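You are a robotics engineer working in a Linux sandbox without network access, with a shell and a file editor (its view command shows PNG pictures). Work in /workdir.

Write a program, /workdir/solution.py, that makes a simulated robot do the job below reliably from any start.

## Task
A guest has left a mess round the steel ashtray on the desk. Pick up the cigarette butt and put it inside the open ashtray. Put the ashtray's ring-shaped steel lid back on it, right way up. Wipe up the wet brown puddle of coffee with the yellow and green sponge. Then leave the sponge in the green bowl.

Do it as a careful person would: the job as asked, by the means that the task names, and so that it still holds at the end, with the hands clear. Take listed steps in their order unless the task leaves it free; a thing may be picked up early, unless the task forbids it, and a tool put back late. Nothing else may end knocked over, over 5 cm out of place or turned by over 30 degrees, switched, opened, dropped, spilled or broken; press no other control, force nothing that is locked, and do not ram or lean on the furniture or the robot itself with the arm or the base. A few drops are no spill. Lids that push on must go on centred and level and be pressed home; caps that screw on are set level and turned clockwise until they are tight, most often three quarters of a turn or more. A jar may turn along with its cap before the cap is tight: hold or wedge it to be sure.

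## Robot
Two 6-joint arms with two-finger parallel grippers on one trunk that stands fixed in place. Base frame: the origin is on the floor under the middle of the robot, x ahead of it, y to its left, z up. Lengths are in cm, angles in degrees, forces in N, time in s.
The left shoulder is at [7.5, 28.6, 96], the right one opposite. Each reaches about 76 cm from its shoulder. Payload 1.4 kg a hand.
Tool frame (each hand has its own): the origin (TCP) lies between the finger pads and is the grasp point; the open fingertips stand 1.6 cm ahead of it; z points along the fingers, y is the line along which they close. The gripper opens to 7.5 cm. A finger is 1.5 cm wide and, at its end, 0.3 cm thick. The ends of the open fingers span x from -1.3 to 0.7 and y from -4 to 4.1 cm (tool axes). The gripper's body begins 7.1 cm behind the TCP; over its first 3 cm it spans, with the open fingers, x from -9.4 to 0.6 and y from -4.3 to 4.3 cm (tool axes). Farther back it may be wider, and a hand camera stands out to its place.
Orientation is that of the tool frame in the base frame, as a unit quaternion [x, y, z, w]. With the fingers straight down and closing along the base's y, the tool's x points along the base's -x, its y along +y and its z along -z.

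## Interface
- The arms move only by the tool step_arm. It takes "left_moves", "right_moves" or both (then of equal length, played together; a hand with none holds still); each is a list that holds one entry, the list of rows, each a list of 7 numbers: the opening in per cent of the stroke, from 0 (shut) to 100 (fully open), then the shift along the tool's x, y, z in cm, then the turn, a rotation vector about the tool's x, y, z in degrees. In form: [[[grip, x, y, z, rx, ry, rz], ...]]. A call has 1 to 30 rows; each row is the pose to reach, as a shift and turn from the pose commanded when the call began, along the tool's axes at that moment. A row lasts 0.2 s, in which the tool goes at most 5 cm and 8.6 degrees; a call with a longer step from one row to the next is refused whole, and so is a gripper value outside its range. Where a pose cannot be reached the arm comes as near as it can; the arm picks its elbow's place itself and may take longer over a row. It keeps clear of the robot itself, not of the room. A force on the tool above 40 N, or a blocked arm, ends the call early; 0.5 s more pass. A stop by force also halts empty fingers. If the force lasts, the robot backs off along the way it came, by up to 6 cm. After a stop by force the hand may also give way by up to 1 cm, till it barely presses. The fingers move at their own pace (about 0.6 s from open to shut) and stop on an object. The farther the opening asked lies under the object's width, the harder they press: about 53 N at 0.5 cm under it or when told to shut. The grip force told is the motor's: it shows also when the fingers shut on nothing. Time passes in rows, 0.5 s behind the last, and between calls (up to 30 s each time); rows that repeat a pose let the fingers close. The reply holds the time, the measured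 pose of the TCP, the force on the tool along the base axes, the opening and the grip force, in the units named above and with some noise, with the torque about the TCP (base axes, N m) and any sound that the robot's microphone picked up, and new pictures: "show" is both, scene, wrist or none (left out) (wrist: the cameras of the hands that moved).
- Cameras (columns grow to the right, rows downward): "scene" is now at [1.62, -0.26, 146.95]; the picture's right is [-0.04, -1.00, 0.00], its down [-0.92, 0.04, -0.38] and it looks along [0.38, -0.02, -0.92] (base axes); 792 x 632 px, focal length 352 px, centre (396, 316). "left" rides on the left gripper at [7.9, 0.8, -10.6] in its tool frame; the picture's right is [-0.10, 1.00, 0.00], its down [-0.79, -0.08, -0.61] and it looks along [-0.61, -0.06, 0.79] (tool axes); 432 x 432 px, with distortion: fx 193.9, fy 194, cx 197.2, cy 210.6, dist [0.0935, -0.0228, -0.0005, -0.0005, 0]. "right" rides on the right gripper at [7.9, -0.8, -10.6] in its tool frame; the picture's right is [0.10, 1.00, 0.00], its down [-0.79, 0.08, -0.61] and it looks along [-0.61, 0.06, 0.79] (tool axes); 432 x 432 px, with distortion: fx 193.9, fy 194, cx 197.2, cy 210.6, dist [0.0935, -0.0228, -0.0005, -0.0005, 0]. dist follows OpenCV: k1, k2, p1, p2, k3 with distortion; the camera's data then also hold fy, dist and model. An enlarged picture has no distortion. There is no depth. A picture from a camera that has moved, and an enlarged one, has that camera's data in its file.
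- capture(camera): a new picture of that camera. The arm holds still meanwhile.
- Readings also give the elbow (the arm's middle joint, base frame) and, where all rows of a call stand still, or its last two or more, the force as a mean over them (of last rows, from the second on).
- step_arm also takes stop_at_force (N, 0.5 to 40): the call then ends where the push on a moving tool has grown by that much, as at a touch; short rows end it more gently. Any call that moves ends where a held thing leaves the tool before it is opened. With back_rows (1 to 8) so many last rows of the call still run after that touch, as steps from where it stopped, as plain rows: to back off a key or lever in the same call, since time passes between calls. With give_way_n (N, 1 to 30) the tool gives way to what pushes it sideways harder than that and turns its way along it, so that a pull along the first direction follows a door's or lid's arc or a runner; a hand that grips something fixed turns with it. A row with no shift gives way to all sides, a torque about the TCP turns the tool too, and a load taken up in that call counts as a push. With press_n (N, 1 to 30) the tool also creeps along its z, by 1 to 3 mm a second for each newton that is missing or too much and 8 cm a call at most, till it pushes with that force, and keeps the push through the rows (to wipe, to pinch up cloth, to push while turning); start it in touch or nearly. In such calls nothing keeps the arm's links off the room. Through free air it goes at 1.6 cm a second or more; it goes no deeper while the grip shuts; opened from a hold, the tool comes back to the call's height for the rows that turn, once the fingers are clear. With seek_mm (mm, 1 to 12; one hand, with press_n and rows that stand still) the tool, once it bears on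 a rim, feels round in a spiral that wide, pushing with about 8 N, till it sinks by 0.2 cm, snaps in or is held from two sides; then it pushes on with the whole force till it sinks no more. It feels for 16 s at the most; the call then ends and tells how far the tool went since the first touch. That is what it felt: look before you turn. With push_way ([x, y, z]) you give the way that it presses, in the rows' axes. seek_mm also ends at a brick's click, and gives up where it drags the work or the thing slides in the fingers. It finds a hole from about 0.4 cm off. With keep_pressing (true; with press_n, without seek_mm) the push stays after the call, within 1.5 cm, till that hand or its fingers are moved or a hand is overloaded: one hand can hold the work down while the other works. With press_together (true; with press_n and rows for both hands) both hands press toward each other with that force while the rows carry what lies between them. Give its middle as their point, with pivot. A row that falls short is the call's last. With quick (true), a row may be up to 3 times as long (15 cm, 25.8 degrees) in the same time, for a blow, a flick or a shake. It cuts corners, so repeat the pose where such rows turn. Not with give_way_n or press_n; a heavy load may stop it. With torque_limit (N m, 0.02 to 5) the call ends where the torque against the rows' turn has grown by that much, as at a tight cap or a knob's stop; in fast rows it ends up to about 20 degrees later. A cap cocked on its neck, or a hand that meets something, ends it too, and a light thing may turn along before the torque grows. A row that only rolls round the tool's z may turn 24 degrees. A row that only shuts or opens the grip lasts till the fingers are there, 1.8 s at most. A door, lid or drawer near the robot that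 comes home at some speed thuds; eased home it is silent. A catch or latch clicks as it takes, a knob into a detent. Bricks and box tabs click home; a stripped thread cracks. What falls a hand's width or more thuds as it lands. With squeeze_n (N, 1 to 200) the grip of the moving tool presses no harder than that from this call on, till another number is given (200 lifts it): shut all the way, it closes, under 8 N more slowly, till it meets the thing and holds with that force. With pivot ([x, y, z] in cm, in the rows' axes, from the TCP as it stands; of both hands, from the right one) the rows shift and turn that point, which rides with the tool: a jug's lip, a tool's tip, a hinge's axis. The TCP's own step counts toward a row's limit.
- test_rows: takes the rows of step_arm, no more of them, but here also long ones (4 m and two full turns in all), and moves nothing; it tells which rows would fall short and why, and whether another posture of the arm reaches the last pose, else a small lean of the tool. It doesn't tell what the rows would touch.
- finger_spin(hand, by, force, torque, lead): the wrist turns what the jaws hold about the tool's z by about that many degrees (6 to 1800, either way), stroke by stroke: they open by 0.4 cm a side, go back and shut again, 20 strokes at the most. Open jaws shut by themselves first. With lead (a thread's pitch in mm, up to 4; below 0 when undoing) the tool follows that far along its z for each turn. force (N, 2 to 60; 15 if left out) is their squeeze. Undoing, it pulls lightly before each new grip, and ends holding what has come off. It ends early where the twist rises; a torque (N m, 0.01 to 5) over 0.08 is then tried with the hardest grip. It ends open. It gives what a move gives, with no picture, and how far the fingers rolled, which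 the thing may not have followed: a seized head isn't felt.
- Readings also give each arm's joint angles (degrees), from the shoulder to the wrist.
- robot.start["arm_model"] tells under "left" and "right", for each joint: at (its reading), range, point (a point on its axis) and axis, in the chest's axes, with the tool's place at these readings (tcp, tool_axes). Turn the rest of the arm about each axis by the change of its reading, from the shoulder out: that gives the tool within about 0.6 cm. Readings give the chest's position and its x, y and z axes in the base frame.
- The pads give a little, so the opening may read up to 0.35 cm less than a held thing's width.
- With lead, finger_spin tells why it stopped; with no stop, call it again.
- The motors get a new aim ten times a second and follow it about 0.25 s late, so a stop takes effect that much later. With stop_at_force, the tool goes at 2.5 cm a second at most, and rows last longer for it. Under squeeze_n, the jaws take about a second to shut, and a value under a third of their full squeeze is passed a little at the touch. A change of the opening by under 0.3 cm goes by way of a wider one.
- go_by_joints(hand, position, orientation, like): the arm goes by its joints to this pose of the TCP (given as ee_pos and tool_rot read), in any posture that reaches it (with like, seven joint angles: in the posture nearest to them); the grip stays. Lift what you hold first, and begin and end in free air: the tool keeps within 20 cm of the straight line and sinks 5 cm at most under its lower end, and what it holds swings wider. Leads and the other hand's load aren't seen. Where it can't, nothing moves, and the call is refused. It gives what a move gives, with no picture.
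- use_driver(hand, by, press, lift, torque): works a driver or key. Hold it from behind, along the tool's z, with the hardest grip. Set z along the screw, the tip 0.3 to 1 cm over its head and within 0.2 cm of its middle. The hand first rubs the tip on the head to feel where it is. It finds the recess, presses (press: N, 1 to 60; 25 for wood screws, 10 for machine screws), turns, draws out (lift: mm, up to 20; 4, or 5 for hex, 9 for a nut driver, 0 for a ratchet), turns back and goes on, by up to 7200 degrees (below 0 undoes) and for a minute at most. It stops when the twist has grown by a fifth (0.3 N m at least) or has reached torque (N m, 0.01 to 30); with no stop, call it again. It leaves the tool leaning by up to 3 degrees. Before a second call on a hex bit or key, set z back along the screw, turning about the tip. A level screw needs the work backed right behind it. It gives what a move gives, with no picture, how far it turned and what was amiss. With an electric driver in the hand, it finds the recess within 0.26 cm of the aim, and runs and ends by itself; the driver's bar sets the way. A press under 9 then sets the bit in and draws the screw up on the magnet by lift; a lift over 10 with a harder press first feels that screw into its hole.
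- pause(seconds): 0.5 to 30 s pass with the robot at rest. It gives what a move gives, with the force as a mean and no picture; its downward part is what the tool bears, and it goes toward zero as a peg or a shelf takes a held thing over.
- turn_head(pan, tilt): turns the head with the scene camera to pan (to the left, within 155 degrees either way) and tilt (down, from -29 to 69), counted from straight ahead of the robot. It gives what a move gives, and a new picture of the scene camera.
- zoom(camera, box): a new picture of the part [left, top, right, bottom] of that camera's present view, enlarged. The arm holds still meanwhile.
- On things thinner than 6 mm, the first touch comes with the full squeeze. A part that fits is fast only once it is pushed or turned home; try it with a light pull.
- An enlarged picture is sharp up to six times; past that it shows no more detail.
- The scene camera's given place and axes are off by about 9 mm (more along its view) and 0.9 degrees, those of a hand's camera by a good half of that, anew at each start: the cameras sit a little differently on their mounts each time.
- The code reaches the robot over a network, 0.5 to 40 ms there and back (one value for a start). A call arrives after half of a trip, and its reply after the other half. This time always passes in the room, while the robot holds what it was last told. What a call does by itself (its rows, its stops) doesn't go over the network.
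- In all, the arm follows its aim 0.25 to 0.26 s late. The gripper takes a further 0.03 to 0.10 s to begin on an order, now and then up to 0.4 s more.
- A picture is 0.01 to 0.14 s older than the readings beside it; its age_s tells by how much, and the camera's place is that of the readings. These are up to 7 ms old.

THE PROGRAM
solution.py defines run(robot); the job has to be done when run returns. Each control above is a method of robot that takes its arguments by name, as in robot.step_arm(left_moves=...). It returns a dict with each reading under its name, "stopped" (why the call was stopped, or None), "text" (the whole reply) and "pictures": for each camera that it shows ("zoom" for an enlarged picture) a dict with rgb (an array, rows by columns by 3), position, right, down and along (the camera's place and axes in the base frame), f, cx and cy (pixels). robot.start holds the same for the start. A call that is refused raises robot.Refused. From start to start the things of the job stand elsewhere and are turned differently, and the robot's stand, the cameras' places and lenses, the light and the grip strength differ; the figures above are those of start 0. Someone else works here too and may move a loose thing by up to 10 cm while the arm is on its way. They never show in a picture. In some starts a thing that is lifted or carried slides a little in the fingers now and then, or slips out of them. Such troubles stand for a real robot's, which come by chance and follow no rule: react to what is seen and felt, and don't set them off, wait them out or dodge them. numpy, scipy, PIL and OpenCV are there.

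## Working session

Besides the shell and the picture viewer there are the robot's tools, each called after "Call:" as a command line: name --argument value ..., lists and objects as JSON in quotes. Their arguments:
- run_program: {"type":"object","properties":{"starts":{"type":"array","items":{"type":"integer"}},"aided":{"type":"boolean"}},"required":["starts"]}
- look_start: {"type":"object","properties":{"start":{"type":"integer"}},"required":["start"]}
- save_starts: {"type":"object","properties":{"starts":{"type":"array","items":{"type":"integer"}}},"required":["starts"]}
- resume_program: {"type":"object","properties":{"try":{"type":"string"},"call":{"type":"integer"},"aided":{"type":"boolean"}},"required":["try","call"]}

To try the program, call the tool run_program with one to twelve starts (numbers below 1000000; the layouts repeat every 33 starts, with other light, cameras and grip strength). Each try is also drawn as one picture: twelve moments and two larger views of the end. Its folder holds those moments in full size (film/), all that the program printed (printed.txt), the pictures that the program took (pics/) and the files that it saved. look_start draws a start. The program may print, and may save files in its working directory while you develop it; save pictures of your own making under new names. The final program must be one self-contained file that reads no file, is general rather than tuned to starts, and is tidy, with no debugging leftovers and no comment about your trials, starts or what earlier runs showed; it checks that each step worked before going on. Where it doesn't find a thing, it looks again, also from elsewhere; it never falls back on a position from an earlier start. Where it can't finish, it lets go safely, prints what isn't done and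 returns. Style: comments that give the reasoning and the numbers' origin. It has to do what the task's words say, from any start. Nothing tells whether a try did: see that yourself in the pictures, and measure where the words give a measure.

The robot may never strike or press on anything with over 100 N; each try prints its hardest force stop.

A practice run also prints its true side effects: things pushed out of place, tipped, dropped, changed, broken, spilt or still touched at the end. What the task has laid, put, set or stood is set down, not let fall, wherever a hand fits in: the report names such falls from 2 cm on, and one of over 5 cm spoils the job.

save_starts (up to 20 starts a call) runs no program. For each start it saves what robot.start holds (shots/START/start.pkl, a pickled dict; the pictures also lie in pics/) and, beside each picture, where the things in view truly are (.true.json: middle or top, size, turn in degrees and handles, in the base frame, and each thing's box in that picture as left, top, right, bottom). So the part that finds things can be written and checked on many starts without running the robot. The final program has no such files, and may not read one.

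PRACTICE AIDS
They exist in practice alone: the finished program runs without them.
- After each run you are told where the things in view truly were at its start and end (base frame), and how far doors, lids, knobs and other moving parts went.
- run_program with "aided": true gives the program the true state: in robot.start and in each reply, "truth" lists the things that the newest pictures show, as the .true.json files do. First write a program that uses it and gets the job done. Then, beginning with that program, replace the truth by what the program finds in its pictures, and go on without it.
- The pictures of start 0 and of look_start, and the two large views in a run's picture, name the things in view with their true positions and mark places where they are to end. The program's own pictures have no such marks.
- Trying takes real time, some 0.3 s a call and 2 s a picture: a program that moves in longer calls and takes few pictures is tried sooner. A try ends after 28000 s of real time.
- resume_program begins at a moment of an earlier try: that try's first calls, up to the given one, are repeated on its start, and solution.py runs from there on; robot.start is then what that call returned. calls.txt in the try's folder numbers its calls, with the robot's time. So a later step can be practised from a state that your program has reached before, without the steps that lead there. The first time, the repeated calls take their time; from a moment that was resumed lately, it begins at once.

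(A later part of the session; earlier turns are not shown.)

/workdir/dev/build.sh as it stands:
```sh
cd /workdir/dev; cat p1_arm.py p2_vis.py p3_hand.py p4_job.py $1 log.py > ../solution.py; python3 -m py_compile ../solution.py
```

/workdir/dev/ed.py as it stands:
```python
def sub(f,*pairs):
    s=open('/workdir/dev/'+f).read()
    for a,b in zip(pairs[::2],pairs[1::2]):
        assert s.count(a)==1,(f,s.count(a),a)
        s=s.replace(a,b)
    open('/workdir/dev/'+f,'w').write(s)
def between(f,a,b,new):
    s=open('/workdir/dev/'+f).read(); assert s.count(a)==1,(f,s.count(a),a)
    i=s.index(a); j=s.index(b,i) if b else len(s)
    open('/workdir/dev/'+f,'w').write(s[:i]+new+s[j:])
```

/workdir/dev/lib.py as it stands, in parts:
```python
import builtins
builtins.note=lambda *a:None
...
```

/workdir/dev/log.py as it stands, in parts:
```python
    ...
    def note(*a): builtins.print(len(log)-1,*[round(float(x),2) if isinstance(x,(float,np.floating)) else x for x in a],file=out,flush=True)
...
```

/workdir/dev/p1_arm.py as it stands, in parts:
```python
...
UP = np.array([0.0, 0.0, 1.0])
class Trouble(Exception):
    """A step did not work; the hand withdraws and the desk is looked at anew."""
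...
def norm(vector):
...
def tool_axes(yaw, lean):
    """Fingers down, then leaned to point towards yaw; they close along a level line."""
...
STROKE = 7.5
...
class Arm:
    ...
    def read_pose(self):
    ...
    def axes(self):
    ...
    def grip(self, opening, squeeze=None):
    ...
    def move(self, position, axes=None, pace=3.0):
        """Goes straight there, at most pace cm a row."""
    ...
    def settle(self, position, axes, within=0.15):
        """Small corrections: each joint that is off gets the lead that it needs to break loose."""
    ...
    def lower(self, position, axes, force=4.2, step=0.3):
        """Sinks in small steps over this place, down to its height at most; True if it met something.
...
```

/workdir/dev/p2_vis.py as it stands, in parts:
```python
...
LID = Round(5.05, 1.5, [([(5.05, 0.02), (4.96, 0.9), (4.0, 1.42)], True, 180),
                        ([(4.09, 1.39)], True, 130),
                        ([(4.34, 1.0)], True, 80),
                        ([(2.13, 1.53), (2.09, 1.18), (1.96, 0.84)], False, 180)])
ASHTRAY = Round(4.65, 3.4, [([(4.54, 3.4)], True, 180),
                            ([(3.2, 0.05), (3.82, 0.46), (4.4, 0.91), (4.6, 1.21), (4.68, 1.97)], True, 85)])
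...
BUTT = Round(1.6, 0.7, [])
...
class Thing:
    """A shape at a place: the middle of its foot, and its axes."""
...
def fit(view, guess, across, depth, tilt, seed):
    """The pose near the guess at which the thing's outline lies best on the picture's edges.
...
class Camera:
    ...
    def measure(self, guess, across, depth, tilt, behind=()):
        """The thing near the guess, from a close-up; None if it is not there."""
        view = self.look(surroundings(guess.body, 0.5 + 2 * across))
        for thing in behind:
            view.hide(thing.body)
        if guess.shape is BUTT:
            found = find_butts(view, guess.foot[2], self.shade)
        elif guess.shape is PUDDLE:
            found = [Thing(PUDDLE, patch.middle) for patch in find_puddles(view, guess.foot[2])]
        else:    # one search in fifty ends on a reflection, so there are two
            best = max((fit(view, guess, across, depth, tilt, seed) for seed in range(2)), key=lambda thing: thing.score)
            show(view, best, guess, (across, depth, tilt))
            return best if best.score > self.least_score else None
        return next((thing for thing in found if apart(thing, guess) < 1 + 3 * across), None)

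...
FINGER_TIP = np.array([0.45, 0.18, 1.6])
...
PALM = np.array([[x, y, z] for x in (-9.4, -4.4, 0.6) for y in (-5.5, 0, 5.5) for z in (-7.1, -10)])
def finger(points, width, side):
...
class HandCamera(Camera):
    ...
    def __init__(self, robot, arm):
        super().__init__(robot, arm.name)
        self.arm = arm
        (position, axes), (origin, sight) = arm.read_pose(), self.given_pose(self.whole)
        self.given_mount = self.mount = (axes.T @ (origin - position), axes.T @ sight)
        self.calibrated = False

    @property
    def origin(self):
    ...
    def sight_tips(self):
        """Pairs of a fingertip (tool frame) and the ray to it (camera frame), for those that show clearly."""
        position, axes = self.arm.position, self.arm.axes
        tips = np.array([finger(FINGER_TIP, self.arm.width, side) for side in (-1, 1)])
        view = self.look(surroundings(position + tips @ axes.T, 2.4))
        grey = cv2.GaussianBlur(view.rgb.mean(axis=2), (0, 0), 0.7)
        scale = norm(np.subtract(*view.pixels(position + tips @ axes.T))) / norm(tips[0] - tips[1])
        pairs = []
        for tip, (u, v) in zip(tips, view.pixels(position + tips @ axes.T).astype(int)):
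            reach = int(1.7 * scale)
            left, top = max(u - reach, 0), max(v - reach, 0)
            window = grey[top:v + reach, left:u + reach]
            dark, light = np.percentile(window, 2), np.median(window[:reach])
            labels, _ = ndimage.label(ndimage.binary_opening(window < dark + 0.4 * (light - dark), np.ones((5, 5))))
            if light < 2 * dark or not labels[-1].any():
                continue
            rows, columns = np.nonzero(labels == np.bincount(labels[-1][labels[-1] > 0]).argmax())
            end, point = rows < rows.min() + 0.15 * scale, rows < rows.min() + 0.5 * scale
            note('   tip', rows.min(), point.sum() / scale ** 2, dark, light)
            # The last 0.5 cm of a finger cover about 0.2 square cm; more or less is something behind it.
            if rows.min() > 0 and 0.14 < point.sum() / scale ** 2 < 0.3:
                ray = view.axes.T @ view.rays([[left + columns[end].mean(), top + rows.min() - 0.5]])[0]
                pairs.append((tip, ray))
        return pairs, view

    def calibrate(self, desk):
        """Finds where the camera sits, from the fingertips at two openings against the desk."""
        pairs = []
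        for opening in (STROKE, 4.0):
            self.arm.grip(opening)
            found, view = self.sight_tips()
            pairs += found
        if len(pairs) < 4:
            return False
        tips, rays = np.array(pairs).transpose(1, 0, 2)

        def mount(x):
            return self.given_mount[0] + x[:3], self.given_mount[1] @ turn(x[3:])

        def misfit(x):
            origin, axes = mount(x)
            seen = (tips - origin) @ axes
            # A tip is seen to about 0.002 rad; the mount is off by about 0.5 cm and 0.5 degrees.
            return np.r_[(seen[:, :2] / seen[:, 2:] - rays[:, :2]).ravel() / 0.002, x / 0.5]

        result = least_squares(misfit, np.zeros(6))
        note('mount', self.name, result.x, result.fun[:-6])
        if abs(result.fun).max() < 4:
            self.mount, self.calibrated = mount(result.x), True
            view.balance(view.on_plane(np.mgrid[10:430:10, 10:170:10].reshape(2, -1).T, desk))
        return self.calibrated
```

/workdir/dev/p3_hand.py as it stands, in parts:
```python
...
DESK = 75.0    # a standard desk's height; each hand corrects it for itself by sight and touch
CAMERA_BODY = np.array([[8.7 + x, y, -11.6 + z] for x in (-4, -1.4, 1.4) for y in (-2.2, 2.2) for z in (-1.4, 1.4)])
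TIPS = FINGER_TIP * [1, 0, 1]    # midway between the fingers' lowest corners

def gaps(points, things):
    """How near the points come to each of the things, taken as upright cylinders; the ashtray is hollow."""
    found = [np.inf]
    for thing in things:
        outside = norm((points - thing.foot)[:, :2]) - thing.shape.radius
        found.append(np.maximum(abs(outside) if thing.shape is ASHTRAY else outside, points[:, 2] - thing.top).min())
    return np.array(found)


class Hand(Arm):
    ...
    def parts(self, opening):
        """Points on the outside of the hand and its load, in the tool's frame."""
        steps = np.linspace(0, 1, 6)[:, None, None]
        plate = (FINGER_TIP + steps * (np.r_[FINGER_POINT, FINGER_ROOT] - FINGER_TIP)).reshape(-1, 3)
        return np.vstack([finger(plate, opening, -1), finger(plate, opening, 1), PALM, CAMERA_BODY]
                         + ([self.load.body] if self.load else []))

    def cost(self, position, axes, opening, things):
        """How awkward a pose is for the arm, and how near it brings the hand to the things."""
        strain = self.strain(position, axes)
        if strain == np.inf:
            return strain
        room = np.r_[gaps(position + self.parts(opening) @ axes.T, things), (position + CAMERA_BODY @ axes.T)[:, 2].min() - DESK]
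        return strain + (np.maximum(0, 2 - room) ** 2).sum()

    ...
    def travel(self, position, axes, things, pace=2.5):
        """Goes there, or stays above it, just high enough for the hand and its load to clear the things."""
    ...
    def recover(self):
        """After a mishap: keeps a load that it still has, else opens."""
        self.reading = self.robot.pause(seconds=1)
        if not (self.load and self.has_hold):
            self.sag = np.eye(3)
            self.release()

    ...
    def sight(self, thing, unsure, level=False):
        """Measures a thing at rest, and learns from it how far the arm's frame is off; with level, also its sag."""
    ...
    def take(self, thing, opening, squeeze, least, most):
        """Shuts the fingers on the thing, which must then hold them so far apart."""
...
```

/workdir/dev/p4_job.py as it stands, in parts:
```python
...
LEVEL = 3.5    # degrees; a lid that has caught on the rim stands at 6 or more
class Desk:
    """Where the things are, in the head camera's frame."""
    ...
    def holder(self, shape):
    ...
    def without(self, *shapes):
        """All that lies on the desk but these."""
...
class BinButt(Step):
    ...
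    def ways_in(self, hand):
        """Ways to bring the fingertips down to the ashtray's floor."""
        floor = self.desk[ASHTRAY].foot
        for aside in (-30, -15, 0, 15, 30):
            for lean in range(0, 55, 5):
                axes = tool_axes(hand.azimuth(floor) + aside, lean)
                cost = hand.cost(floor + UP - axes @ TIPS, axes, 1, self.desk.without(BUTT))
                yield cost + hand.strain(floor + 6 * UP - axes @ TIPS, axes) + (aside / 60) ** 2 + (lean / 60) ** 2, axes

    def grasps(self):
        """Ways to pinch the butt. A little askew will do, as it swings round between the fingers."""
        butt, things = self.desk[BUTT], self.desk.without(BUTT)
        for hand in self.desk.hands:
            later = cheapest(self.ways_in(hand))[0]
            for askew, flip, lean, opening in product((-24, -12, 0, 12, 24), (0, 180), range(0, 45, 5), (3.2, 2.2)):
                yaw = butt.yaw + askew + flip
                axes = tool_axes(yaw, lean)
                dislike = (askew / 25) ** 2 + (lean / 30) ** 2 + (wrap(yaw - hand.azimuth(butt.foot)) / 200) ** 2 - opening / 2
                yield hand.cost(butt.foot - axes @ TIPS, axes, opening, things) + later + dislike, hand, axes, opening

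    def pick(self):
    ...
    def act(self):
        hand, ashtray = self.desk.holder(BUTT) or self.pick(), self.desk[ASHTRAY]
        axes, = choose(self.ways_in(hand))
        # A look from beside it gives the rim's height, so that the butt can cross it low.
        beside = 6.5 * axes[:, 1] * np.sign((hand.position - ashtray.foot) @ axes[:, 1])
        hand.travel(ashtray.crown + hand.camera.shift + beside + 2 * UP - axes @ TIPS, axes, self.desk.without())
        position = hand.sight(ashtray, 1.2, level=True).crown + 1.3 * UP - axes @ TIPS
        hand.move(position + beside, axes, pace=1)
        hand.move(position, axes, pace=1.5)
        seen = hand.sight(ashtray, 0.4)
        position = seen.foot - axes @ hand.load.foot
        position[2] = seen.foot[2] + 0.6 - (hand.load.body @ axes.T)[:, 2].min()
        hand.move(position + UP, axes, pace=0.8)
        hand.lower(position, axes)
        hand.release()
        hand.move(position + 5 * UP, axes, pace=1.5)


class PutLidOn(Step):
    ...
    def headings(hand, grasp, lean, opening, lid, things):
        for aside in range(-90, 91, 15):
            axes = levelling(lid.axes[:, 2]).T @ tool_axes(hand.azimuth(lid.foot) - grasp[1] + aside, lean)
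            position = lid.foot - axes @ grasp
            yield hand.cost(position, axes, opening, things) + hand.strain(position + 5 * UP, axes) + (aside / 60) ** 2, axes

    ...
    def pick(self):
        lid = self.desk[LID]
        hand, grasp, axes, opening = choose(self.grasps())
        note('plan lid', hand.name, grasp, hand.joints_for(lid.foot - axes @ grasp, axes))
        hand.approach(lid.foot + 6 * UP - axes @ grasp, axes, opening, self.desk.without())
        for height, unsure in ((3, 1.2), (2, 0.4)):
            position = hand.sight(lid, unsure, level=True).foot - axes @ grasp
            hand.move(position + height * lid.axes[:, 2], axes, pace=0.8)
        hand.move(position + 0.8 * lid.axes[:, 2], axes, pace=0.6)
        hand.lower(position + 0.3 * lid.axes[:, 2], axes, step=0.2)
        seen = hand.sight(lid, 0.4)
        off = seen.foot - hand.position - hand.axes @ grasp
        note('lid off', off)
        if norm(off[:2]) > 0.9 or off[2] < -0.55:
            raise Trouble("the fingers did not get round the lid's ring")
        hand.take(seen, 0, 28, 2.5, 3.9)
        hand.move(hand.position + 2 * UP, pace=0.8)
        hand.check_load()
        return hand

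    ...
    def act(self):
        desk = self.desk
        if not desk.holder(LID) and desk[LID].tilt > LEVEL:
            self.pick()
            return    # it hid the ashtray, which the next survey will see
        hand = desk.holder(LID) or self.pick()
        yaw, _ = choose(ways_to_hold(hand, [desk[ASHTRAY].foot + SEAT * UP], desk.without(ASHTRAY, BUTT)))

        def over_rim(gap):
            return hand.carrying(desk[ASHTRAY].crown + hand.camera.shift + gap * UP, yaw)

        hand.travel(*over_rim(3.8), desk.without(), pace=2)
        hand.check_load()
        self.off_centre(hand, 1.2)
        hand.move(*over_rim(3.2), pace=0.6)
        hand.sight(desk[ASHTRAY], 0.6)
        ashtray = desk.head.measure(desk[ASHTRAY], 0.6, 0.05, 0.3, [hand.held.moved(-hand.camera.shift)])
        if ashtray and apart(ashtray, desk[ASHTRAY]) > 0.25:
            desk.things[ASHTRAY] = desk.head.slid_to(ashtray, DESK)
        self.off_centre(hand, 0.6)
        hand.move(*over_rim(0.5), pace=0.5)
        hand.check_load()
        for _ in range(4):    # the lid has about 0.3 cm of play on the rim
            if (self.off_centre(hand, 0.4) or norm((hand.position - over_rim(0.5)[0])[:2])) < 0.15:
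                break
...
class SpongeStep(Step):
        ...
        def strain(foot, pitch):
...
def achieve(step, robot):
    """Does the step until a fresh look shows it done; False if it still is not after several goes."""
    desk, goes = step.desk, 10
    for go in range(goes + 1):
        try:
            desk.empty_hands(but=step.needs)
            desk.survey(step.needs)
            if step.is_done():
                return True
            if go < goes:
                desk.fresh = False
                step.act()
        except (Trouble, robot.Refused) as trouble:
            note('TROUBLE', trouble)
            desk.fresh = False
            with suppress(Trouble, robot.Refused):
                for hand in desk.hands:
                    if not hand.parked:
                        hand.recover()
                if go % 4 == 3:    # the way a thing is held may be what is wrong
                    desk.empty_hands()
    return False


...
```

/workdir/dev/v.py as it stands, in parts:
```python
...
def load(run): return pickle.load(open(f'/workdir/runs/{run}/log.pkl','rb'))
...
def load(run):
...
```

```bash
cd /workdir/dev; cat > t5.py <<'E'
from ed import *
sub('p2_vis.py',
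'''        else:    # one search in fifty ends on a reflection, so there are two
            best = max((fit(view, guess, across, depth, tilt, seed) for seed in range(2)), key=lambda thing: thing.score)
''','''        else:    # a wide search may end on a reflection, so it is made twice
            best = max((fit(view, guess, across, depth, tilt, seed) for seed in range(1 + (across > 1))), key=lambda t: t.score)
''',
'''        self.calibrated = False
''','''        self.calibrated = False
        self.tips_seen = {}    # by opening and side
''',
'''        """Pairs of a fingertip (tool frame) and the ray to it (camera frame), for those that show clearly."""''',
'''        """Notes each fingertip (tool frame) that shows clearly, with the ray to it (camera frame)."""''',
'''        pairs = []
        for tip, (u, v)''','''        for tip, (u, v)''',
'''                pairs.append((tip, ray))
        return pairs, view
''','''                self.tips_seen[self.arm.opening, tip[1] > 0] = tip, ray
        return view
''',
'''        pairs = []
        for opening in (STROKE, 4.0):
            self.arm.grip(opening)
            found, view = self.sight_tips()
            pairs += found
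        if len(pairs) < 4:
            return False
        tips, rays = np.array(pairs).transpose(1, 0, 2)
''','''        for opening in (STROKE, 4.0):
            self.arm.grip(opening)
            view = self.sight_tips()
        if len(self.tips_seen) < 3:    # two fix its place, a third checks them
            return
        tips, rays = np.array(list(self.tips_seen.values())).transpose(1, 0, 2)
        self.tips_seen = {}
''',
'''.reshape(2, -1).T, desk))
        return self.calibrated''','''.reshape(2, -1).T, desk))''')
sub('p3_hand.py',
'def gaps(points, things):','def gaps(points, things, hollow=None):',
'taken as upright cylinders; the ashtray is hollow."""','taken as upright cylinders; one shape may be hollow."""',
'if thing.shape is ASHTRAY else','if thing.shape is hollow else',
'''        return np.vstack([finger(plate, opening, -1), finger(plate, opening, 1), PALM, CAMERA_BODY]
''','''        between = np.linspace(finger(FINGER_TIP, opening, -1), finger(FINGER_TIP, opening, 1), 9)
        return np.vstack([finger(plate, opening, -1), finger(plate, opening, 1), between, PALM, CAMERA_BODY]
''',
'''    def cost(self, position, axes, opening, things):''','''    def cost(self, position, axes, opening, things, hollow=None):''',
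'''        room = np.r_[gaps(position + self.parts(opening) @ axes.T, things), (position + CAMERA_BODY @ axes.T)[:, 2].min() - DESK]
''','''        room = np.r_[gaps(position + self.parts(opening) @ axes.T, things, hollow),
                     (position + CAMERA_BODY @ axes.T)[:, 2].min() - DESK]
''')
sub('p4_job.py',
'self.desk.without(BUTT))\n                yield','self.desk.without(BUTT), ASHTRAY)\n                yield',
'(3.2, 2.2)):','(3.2, 2.2, 1.5)):',
'''                axes = tool_axes(yaw, lean)
                dislike = (askew''','''                axes = tool_axes(yaw, lean)
                if gaps(butt.foot + np.outer([-0.5, 0.5], opening * axes[:, 1]), things).min() < 0:
                    continue    # a finger would come down in or on another thing
                dislike = (askew''',
'''        # A look from beside it gives the rim's height, so that the butt can cross it low.
        beside = 6.5 * axes[:, 1] * np.sign((hand.position - ashtray.foot) @ axes[:, 1])
        hand.travel(ashtray.crown + hand.camera.shift + beside + 2 * UP - axes @ TIPS, axes, self.desk.without())
        position = hand.sight(ashtray, 1.2, level=True).crown + 1.3 * UP - axes @ TIPS
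        hand.move(position + beside, axes, pace=1)
        hand.move(position, axes, pace=1.5)
''','''        hand.travel(ashtray.foot + hand.camera.shift + 6.5 * UP - axes @ TIPS, axes, self.desk.without())
        seen = hand.sight(ashtray, 1.2, level=True)
        hand.move(seen.foot + 4.5 * UP - axes @ TIPS, axes, pace=1)
''',
'yield hand.cost(position, axes, opening, things) + hand.strain(position + 5 * UP, axes) + (aside / 60) ** 2, axes',
'''cost = hand.cost(position, axes, opening, things, ASHTRAY) + hand.strain(position + 5 * UP, axes)
            yield cost + (aside / 90) ** 2, axes''',
'''        hand.move(position + 0.8 * lid.axes[:, 2], axes, pace=0.6)
        hand.lower(position + 0.3 * lid.axes[:, 2], axes, step=0.2)
        seen = hand.sight(lid, 0.4)
        off = seen.foot - hand.position - hand.axes @ grasp
        note('lid off', off)
        if norm(off[:2]) > 0.9 or off[2] < -0.55:
            raise Trouble("the fingers did not get round the lid's ring")
        hand.take(seen, 0, 28, 2.5, 3.9)
''','''        hand.settle(position + 2 * lid.axes[:, 2], axes, 0.3)
        hand.move(position + 0.8 * lid.axes[:, 2], axes, pace=0.6)
        hand.lower(position + 0.15 * lid.axes[:, 2], axes, step=0.2)
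        seen = hand.sight(lid, 0.4)
        off = (seen.foot - hand.position - hand.axes @ grasp) @ lid.axes
        note('lid off', off)
        if norm(off[:2]) > 1 or off[2] < -0.7:    # the skirt is 0.9 cm high
            raise Trouble("the fingers did not get round the lid's ring")
        hand.take(seen, 0, 50, 2.5, 3.9)
''',
'''        if not desk.holder(LID) and desk[LID].tilt > LEVEL:
            self.pick()
            return    # it hid the ashtray, which the next survey will see
''','')
E
python3 t5.py; sh build.sh; grep -h 'puddle?' -A1 ../runs/014_start{4,14,15,11}/notes.txt | grep -v '^--' | cut -c1-120 | head -30; grep -v 'lower\|bowl head\|sponge head\| tip\|butt?\|cost' ../runs/014_start11/notes.txt | awk '$1>=217 && $1<=275' | cut -c1-150 | head -40
```

```text
97    puddle? [65.49 61.03 75.  ] 4.1 0.2 0.22
97    puddle? [51.4  11.72 75.  ] 40.07 0.7 0.44
98 cost 0.24
124    puddle? [50.78  9.7  75.59] 44.91 0.74 0.51
124 sight [50.78  9.7  75.59] shift [-0.62 -2.02  0.59] sag [-0.26  3.24 -0.  ]
117    puddle? [61.98 56.91 75.  ] 23.09 0.17 0.22
117    puddle? [48.65  5.23 75.  ] 39.87 0.86 0.61
118 cost 0.27
138    puddle? [49.76  5.75 74.78] 39.64 0.71 0.51
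138 sight [49.76  5.75 74.78] shift [ 1.11  0.51 -0.22] sag [ 0.69 -1.02 -0.  ]
104    puddle? [59.51 53.62 75.  ] 23.36 0.18 0.23
104    puddle? [46.92  2.34 75.  ] 39.85 0.71 0.48
105 cost 0.17
140    puddle? [49.63  0.58 75.31] 44.09 0.67 0.47
140 sight [49.63  0.58 75.31] shift [ 2.71 -1.75  0.31] sag [ 0.72  2.03 -0.  ]
269    puddle? [67.29 60.52 75.  ] 11.37 0.2 0.24
269    puddle? [53.56 10.79 75.  ] 40.64 0.71 0.45
270 cost 0.56
291    puddle? [55.65 11.25 74.88] 37.03 0.79 0.56
291 sight [55.65 11.25 74.88] shift [ 2.1   0.46 -0.12] sag [-0.19 -1.48  0.01]
217 take 3.34 [ 51.93 -13.55  79.14] [-1.38 -0.23  1.95]
219   fit 76 lid hand [ 51.17 -11.06  78.23] n [-19.51  10.1 ] d [-0.01  0.16 -0.04] s 0.61 true [50.4, -10.8, 79.4] 23
219 load [0.04 3.35 1.78] [-0.38 -0.03 -0.92] 3.34
226   fit 78 ashtray head [ 55.67 -13.35  75.25] n [-0.3   0.54] d [-0.38 -0.1   0.25] s 0.79 true [56.7, -12.7, 76.7] 0
230   fit 80 lid hand [ 58.08 -13.05  80.59] n [ 2.34 -1.22] d [-0.09 -0.04  0.13] s 0.61 true [57.9, -13.2, 81.7] 4
230 load [0.09 3.34 1.62] [-0.41 -0.06 -0.91] 3.34
231   fit 81 lid head [ 56.12 -13.64  82.34] n [ 1.54 -2.72] d [ 0.42 -0.19 -0.09] s 0.51 true [57.9, -13.2, 81.7] 4
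231 offset [ 0.25 -0.33  7.43] was [-0.14 -0.08  7.43]
233   fit 82 ashtray hand [ 56.74 -12.39  74.04] n [4.87 2.08] d [-1.16  0.36  0.88] s 0.57 true [56.7, -12.7, 76.7] 0
233 sight [ 56.74 -12.39  74.04] shift [ 1.19  1.09 -0.97] sag [-1.54  1.48 -0.47]
234   fit 83 ashtray head [ 55.81 -13.32  74.99] n [ 0.17 -0.1 ] d [-0.03  0.04 -0.01] s 0.73 true [56.7, -12.7, 76.7] 0
235   fit 84 lid head [ 56.43 -13.49  79.77] n [-0.73 -1.45] d [-0.01  0.43 -0.29] s 0.56 true [57.4, -12.9, 80.2] 3
235 offset [ 0.35 -0.11  5.06] was [ 0.61 -0.56  5.06]
237   fit 85 lid hand [ 57.49 -12.76  78.14] n [ 2.98 -2.16] d [0.07 0.1  0.02] s 0.55 true [57.2, -13.0, 79.4] 5
237 load [-0.01  3.41  1.63] [-0.44 -0.11 -0.89] 3.26
238   fit 86 lid head [ 56.22 -13.54  78.86] n [ 1.04 -3.9 ] d [ 0.2  -0.13 -0.25] s 0.54 true [57.2, -13.0, 79.4] 5
238 offset [ 0.21 -0.23  4.11] was [ 0.18 -0.05  4.11]
244   fit 87 lid head [ 55.98 -13.17  78.73] n [ 0.32 -1.42] d [ 0.14  0.22 -0.2 ] s 0.51 true [56.9, -12.5, 79.3] 4
244 offset [-0.01  0.19  3.93] was [-0.01 -0.03  3.93]
247   fit 88 lid head [ 56.07 -13.29  78.57] n [ 0.1  -2.35] d [ 0.25 -0.01 -0.38] s 0.51 true [56.8, -12.6, 79.3] 4
247 offset [-0.06  0.08  3.95] was [-0.02  0.08  3.95]
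248 STOP stopped in row 5 (right hand): the held thing left the tool; the commanded pose is now the 1.32 1.0 [ 6.8  2.3 -0.3]
248 TROUBLE stopped in row 5 (right hand): the held thing left the tool; the commanded pose is now the measured one
256   fit 90 ashtray head [ 55.58 -12.3   75.59] n [-0.49 -0.39] d [-0.47 -0.1   0.59] s 0.76 true [56.8, -11.7, 76.7] 0
257 PRINT Not done: the lid is not on the ashtray
267   fit 93 lid head [ 51.24 -39.56  74.21] n [0.47 1.1 ] d [ 0.44 -0.41 -0.79] s 0.75 true [51.6, -38.4, 75.7] 0
268   fit 94 ashtray head [ 55.47 -12.34  75.57] n [1.66 0.58] d [-0.58 -0.14  0.57] s 0.75 true [56.8, -11.7, 76.7] 0
269    puddle? [67.29 60.52 75.  ] 11.37 0.2 0.24
269    puddle? [53.56 10.79 75.  ] 40.64 0.71 0.45
270 plan sponge left 37 [ -8.01  35.73 112.15  34.21  36.95 -93.47]
275 mount left [-0.41  0.33  0.7   0.01  0.12 -0.12] [-0.09  0.26  0.07 -0.11  0.45 -0.26 -0.39  0.09]
```

```bash
cd /workdir/dev; cat > t4.py <<'E'
from lib import *
for run in sorted(os.listdir('../runs')):
    if run[:3] not in sys.argv[1:]: continue
    F=pickle.load(open('../runs/%s/fits.pkl'%run,'rb'))
    for n,f in enumerate(F):
        if f['name']=='corner ashtray' and f['prior'][0]==0.6 and f['prior'][1]==0.6:
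            a=np.degrees(f['result'][1][:2,2]); l=[g for g in F[n:] if 'lid' in g['name'] and cv2.imdecode(g['hidden'],0).shape[1]==432]
            if l:
                b=np.degrees(l[0]['result'][1][:2,2]); print(run,a,b,'predicted %.1f'%norm(b-a),'as is %.1f'%norm(b),'true',l[0]['truth'].get('tilt'))
E
python3 t4.py 011 012 014; grep 'advance' ../runs/014_start11/notes.txt; grep 'ashtray head' ../runs/014_start11/notes.txt | sed -n 3p; sed -n 86,93p ../runs/014_start11/calls.txt
```

```text
011_start0 [1.03 1.35] [0.26 0.16] predicted 1.4 as is 0.3 true 0
011_start1 [1.68 0.29] [0.68 0.04] predicted 1.0 as is 0.7 true 1
011_start12 [1.53 0.19] [ 0.13 -0.02] predicted 1.4 as is 0.1 true 1
011_start3 [1.54 0.02] [ 0.26 -0.07] predicted 1.3 as is 0.3 true 1
011_start5 [ 1.49 -0.13] [ 0.34 -0.21] predicted 1.2 as is 0.4 true 1
011_start6 [1.   0.97] [-0.11  0.38] predicted 1.3 as is 0.4 true 1
012_start10 [1.05 1.08] [0.62 0.28] predicted 0.9 as is 0.7 true 1
012_start11 [2.55 1.63] [0.14 0.55] predicted 2.6 as is 0.6 true 0
012_start2 [1.52 1.68] [ 0.68 -0.02] predicted 1.9 as is 0.7 true 1
012_start4 [-1.05 -0.38] [-1.63  2.55] predicted 3.0 as is 3.0 true 23
012_start7 [2.   0.51] [-0.   0.1] predicted 2.0 as is 0.1 true 0
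012_start8 [-0.49  2.06] [-0.51  0.46] predicted 1.6 as is 0.7 true 0
012_start9 [-0.31  0.25] [0.01 0.17] predicted 0.3 as is 0.2 true 1
014_start11 [4.87 2.08] [ 2.98 -2.16] predicted 4.6 as is 3.7 true 5
014_start13 [1.64 0.44] [0.63 0.28] predicted 1.0 as is 0.7 true 1
014_start14 [2.6  1.41] [ 1.34 -0.17] predicted 2.0 as is 1.3 true 0
014_start15 [-0.19  1.42] [ 0.19 -0.04] predicted 1.5 as is 0.2 true 1
014_start4 [ 0.33 -0.19] [0.27 0.22] predicted 0.4 as is 0.3 true 1
014_start9 [-0.02  1.38] [0.33 0.64] predicted 0.8 as is 0.7 true 1
9 advance -1.39
55   fit 12 ashtray head [ 51.99 -12.26  75.05] n [ 0.21 -0.23] d [-0.21 -0.06  0.05] s 0.75 true [52.9, -11.6, 76.7] 0
86 119.2 s step_arm
87 120.7 s pause
88 122.8 s step_arm
89 124.5 s step_arm
90 128.1 s step_arm
91 129.1 s turn_head
92 129.2 s zoom
93 129.7 s zoom
```

```bash
cd /workdir/dev; cat > t5.py <<'E'
from ed import *
sub('p3_hand.py','''            self.sag = np.eye(3)
''','')
sub('p4_job.py','position = hand.sight(lid, unsure, level=True).foot','position = hand.sight(lid, unsure, level=lid.tilt < LEVEL).foot',
'''        hand.sight(desk[ASHTRAY], 0.6)
''','''        if hand.sight(desk[ASHTRAY], 0.6).tilt > LEVEL:    # the sag is better learned from the lid, if that lay flat
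            hand.sight(desk[ASHTRAY], 0.6, level=True)
''','desk, goes = step.desk, 10','desk, goes = step.desk, 12')
E
python3 t5.py; cat > mk_res.py <<'E'
import sys
run,adv,ash,step=sys.argv[1:5]
open('x_res.py','w').write('''

def run(robot):
    import pickle
    s = pickle.load(open('/workdir/runs/%s/log.pkl','rb'))[0][2]
    for p in s['pictures'].values(): p['rgb']=cv2.imdecode(p.pop('png'),1)
    robot.start = s
    desk = Desk(robot)
    desk.head.advance = %s
    desk.things[ASHTRAY] = Thing(ASHTRAY, [%s, 75])
    for h in desk.hands:
        h.parked = True; h.reading = robot.pause(seconds=0.5); h.command = h.read_pose()
        h.reading = robot.go_by_joints(hand=h.name, position=(h.position+[0,0,1]).tolist(), orientation=h.reading[h.name+'_tool_rot']); h.command=(h.command[0]+[0,0,1],h.command[1])
    print(achieve(%s(desk), robot))
'''%(run,adv,ash,step))
E
python3 mk_res.py 014_start11 -1.39 52.0,-12.26 PutLidOn; sh build.sh x_res.py
```

```text
(no output)
```

Call:
resume_program --try "014_start11" --call 90 --aided true

```text
start 11: the program ran to its end; ended at 445 s after 233 calls; force stops 0; side effects: sponge was laid on the spill, not wiped over it; picture: runs/016_start11/film.png
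truly, at the start (base frame, cm): cigarette butt middle [40.8, -18.2, 75.4], turned -110.0 degrees; corner ashtray middle [52.9, -11.6, 76.7], turned -120.0 degrees; corner ashtray lid middle [39.6, 11.2, 75.7], turned -117.0 degrees; sponge middle [42.1, 32.7, 76.6]; slop bowl middle [67.3, 28.5, 78.7], turned 158.0 degrees
truly, at the end (base frame, cm): cigarette butt middle [55.4, -13.9, 75.8], turned -168.0 degrees; corner ashtray middle [56.6, -14.5, 76.7], turned -124.0 degrees; corner ashtray lid middle [56.7, -14.4, 78.3], turned 156.0 degrees; sponge middle [42.1, 32.7, 76.6]; slop bowl middle [67.3, 28.5, 78.7], turned 158.0 degrees; flask cap middle [8.7, -50.7, 92.6], turned 180.0 degrees; yellow flask middle [8.7, -50.7, 82.8], turned 180.0 degrees; talc bottle middle [2.6, -60.9, 78.3], turned -130.0 degrees; black flip-top case middle [1.2, -65.9, 75.7], turned 180.0 degrees
truly, parts that move: right desk drawer slides from 0 (shut) to 290 (open) mm: 0 at the start, 0 to 0 on the way, 0 at the end; socket switch turns from -7 (shut) to 7 (open) degrees: -7 at the start, -7 to -7 on the way, -7 at the end; middle desk drawer slides from 0 (shut) to 290 (open) mm: 0 at the start, 0 to 0 on the way, 0 at the end; black case lid turns from 0 (shut) to 120 (open) degrees: -0 at the start, -0 to -0 on the way, -0 at the end
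True
```

```bash
cd /workdir/dev; grep 'TROUBLE\|plan\|lid off\|take\|load\|down\|cost\|offset\|on?' ../runs/016_start11/notes.txt | cut -c1-130; python3 mk_res.py 012_start4 -0.06 62,0 PutLidOn; sh build.sh x_res.py
```

```text
13 lid on? [-4.22  1.29  2.08] 24.33
13 cost 1.64
13 plan lid right [0.45 3.5  1.6 ] [ 27.    33.06 113.84  -4.28 -12.38 -16.85]
29 lid off [ 0.52 -0.23 -0.15]
30 take 3.3 [ 49.59 -12.76  79.28] [-1.36 -0.14  1.79]
31 TROUBLE stopped in row 6 (right hand): the held thing left the tool; the commanded pose is now the measured one
44 lid on? [-3.09  1.05  2.18] 25.58
44 cost 0.06
44 plan lid right [0.45 3.5  1.6 ] [ 27.72  42.27  91.89  23.61   0.54 -71.58]
56 lid off [ 0.13 -0.09 -1.19]
56 TROUBLE the fingers did not get round the lid's ring
69 lid on? [-2.68  1.37  2.11] 24.67
69 cost -0.03
69 plan lid right [0.45 3.5  1.6 ] [ 27.84  42.03  93.17  19.09  -3.57 -57.42]
81 lid off [-0.22  0.22 -0.72]
81 TROUBLE the fingers did not get round the lid's ring
94 lid on? [-2.46  1.87  2.13] 24.98
94 cost -0.08
94 plan lid right [0.45 3.5  1.6 ] [ 28.44  42.89  91.57  19.96  -4.09 -57.4 ]
105 lid off [ 0.43 -0.23 -0.33]
106 take 3.2 [52.95 -9.56 79.77] [-2.6  -0.83  1.38]
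108 load [0.11 3.42 1.98] [-0.39 -0.04 -0.92] 3.2
108 cost 0.0
109 TROUBLE stopped in row 5 (right hand): the held thing left the tool; the commanded pose is now the measured one
122 lid on? [-0.79  2.78  2.22] 26.02
122 cost -0.55
122 plan lid right [0.45 3.5  1.6 ] [ 28.25  42.65  93.65  11.64 -11.56 -32.6 ]
135 lid off [-0.2  -0.12 -0.99]
135 TROUBLE the fingers did not get round the lid's ring
148 lid on? [-0.56  2.86  2.26] 26.58
148 cost -0.55
148 plan lid right [0.45 3.5  1.6 ] [ 30.04  51.28  75.53  31.21 -17.89 -28.88]
161 lid off [ 0.48 -0.38 -0.31]
162 take 3.19 [54.38 -9.85 79.93] [-2.03 -0.68  1.6 ]
164 load [-0.11  3.41  1.87] [-0.37 -0.11 -0.92] 3.19
164 cost 0.0
165 TROUBLE stopped in row 5 (right hand): the held thing left the tool; the commanded pose is now the measured one
178 lid on? [-0.79  1.9   3.4 ] 25.98
178 cost -1.64
178 plan lid right [0.45 3.5  1.6 ] [ 29.11  45.11  84.91  24.5  -21.76 -15.51]
189 lid off [ 0.27 -0.22 -0.3 ]
190 take 3.26 [ 54.09 -11.76  79.81] [-0.27  0.39  1.32]
192 load [0.01 3.43 1.92] [-0.37 -0.05 -0.93] 3.26
192 cost 0.0
196 load [0.11 3.37 1.76] [-0.39 -0.05 -0.92] 3.25
197 offset [-0.14  0.14  7.5 ] was [-0.27  0.04  7.5 ]
200 TROUBLE a thing seems to have been moved
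208 cost 0.0
211 load [0.1  3.38 1.74] [-0.39 -0.06 -0.92] 3.26
212 offset [-0.13 -0.34  7.4 ] was [-0.15 -0.09  7.4 ]
217 offset [ 0.83 -0.43  5.61] was [ 0.85 -0.3   5.61]
219 load [0.14 3.37 1.64] [-0.43 -0.1  -0.9 ] 3.23
220 offset [ 0.01 -0.06  4.2 ] was [-0.02 -0.07  4.2 ]
221 down [0.17 0.02 0.13] [7.03 1.28 0.5 ]
222 down [0.4  0.08 0.03] [3.91 0.97 3.85]
233 lid on? [0.   0.   2.55] 0.0
```

Call:
resume_program --try "012_start4" --call 100 --aided true

```text
start 4: the program ran to its end; ended at 208 s after 70 calls; force stops 0; side effects: sponge was laid on the spill, not wiped over it; picture: runs/017_start4/film.png
truly, at the start (base frame, cm): cigarette butt middle [50.3, -5.5, 75.4], turned 47.0 degrees; corner ashtray middle [59.8, -0.3, 76.7], turned -29.0 degrees; corner ashtray lid middle [37.2, 8.3, 75.7], turned 172.0 degrees; sponge middle [40.2, 34.1, 76.6]; slop bowl middle [58.2, 24.5, 78.5], turned -27.0 degrees; yellow flask middle [3.7, -50.7, 82.8], turned 180.0 degrees; right desk drawer middle [48.4, -31.2, 64.1], slid to 0.0 (shut 0.0, open 29.0); middle desk drawer middle [48.0, 8.5, 63.8], slid to 0.0 (shut 0.0, open 29.0)
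truly, at the end (base frame, cm): corner ashtray middle [60.5, -0.1, 76.7], turned -28.0 degrees; corner ashtray lid middle [60.7, 0.0, 78.3], turned -164.0 degrees; sponge middle [40.2, 34.1, 76.6]; slop bowl middle [58.2, 24.5, 78.5], turned -27.0 degrees; flask cap middle [3.7, -50.7, 92.6], turned 180.0 degrees; yellow flask middle [3.7, -50.7, 82.8], turned 180.0 degrees; lid middle [-2.4, -60.9, 84.0], turned -130.0 degrees; crumpled tissue middle [1.4, -58.4, 73.9], its own corners [[-0.3, -54.6, 76.3], [3.9, -54.4, 73.8], [4.9, -60.7, 75.7], [1.1, -61.8, 77.2]], 55% lying open; talc bottle middle [-2.4, -60.9, 78.3], turned -130.0 degrees; right desk drawer middle [48.4, -31.2, 64.1], slid to 0.0 (shut 0.0, open 29.0); black case lid middle [-3.8, -65.9, 80.8], turned to -0.0 degrees (shut 0.0, open 120.0)
truly, parts that move: right desk drawer slides from 0 (shut) to 290 (open) mm: 0 at the start, 0 to 0 on the way, 0 at the end; middle desk drawer slides from 0 (shut) to 290 (open) mm: 0 at the start, 0 to 0 on the way, 0 at the end; black case lid turns from 0 (shut) to 120 (open) degrees: -0 at the start, -0 to -0 on the way, -0 at the end; socket switch turns from -7 (shut) to 7 (open) degrees: -7 at the start, -7 to -7 on the way, -7 at the end
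True
```

```bash
cd /workdir/dev; grep 'TROUBLE\|plan\|lid off\|take\|load\|down\|cost\|offset\|on?' ../runs/017_start4/notes.txt | cut -c1-130; sh build.sh
```

```text
11 lid on? [-1.98 -4.22  2.23] 26.2
11 cost 1.58
11 plan lid right [0.45 3.5  1.6 ] [ 24.87  50.23  96.18 -12.82 -16.15  50.88]
27 lid off [ 0.11  0.02 -0.23]
28 take 3.36 [55.44 -7.42 78.57] [-3.19 -2.26  1.46]
30 load [0.49 3.46 1.82] [-0.65 -0.07 -0.75] 3.35
30 cost 0.15
33 load [0.44 3.5  1.92] [-0.65 -0.08 -0.76] 3.35
34 offset [-0.   -0.67  7.32] was [ 0.06 -0.04  7.32]
38 offset [-0.7  -0.05  7.47] was [-0.38 -0.14  7.47]
40 load [0.47 3.42 1.85] [-0.65 -0.07 -0.76] 3.35
41 offset [-0.3   0.17  3.98] was [-0.24 -0.15  3.98]
50 offset [-0.33 -0.18  3.49] was [-0.23 -0.16  3.49]
55 offset [0.16 0.05 3.86] was [0.02 0.08 3.86]
57 offset [ 0.01 -0.04  3.85] was [0.05 0.05 3.85]
58 down [0.13 0.15 0.58] [2.28 1.11 2.67]
59 down [0.42 0.25 0.51] [-8.58 -4.68  2.94]
70 lid on? [0.   0.   2.55] 0.0
```

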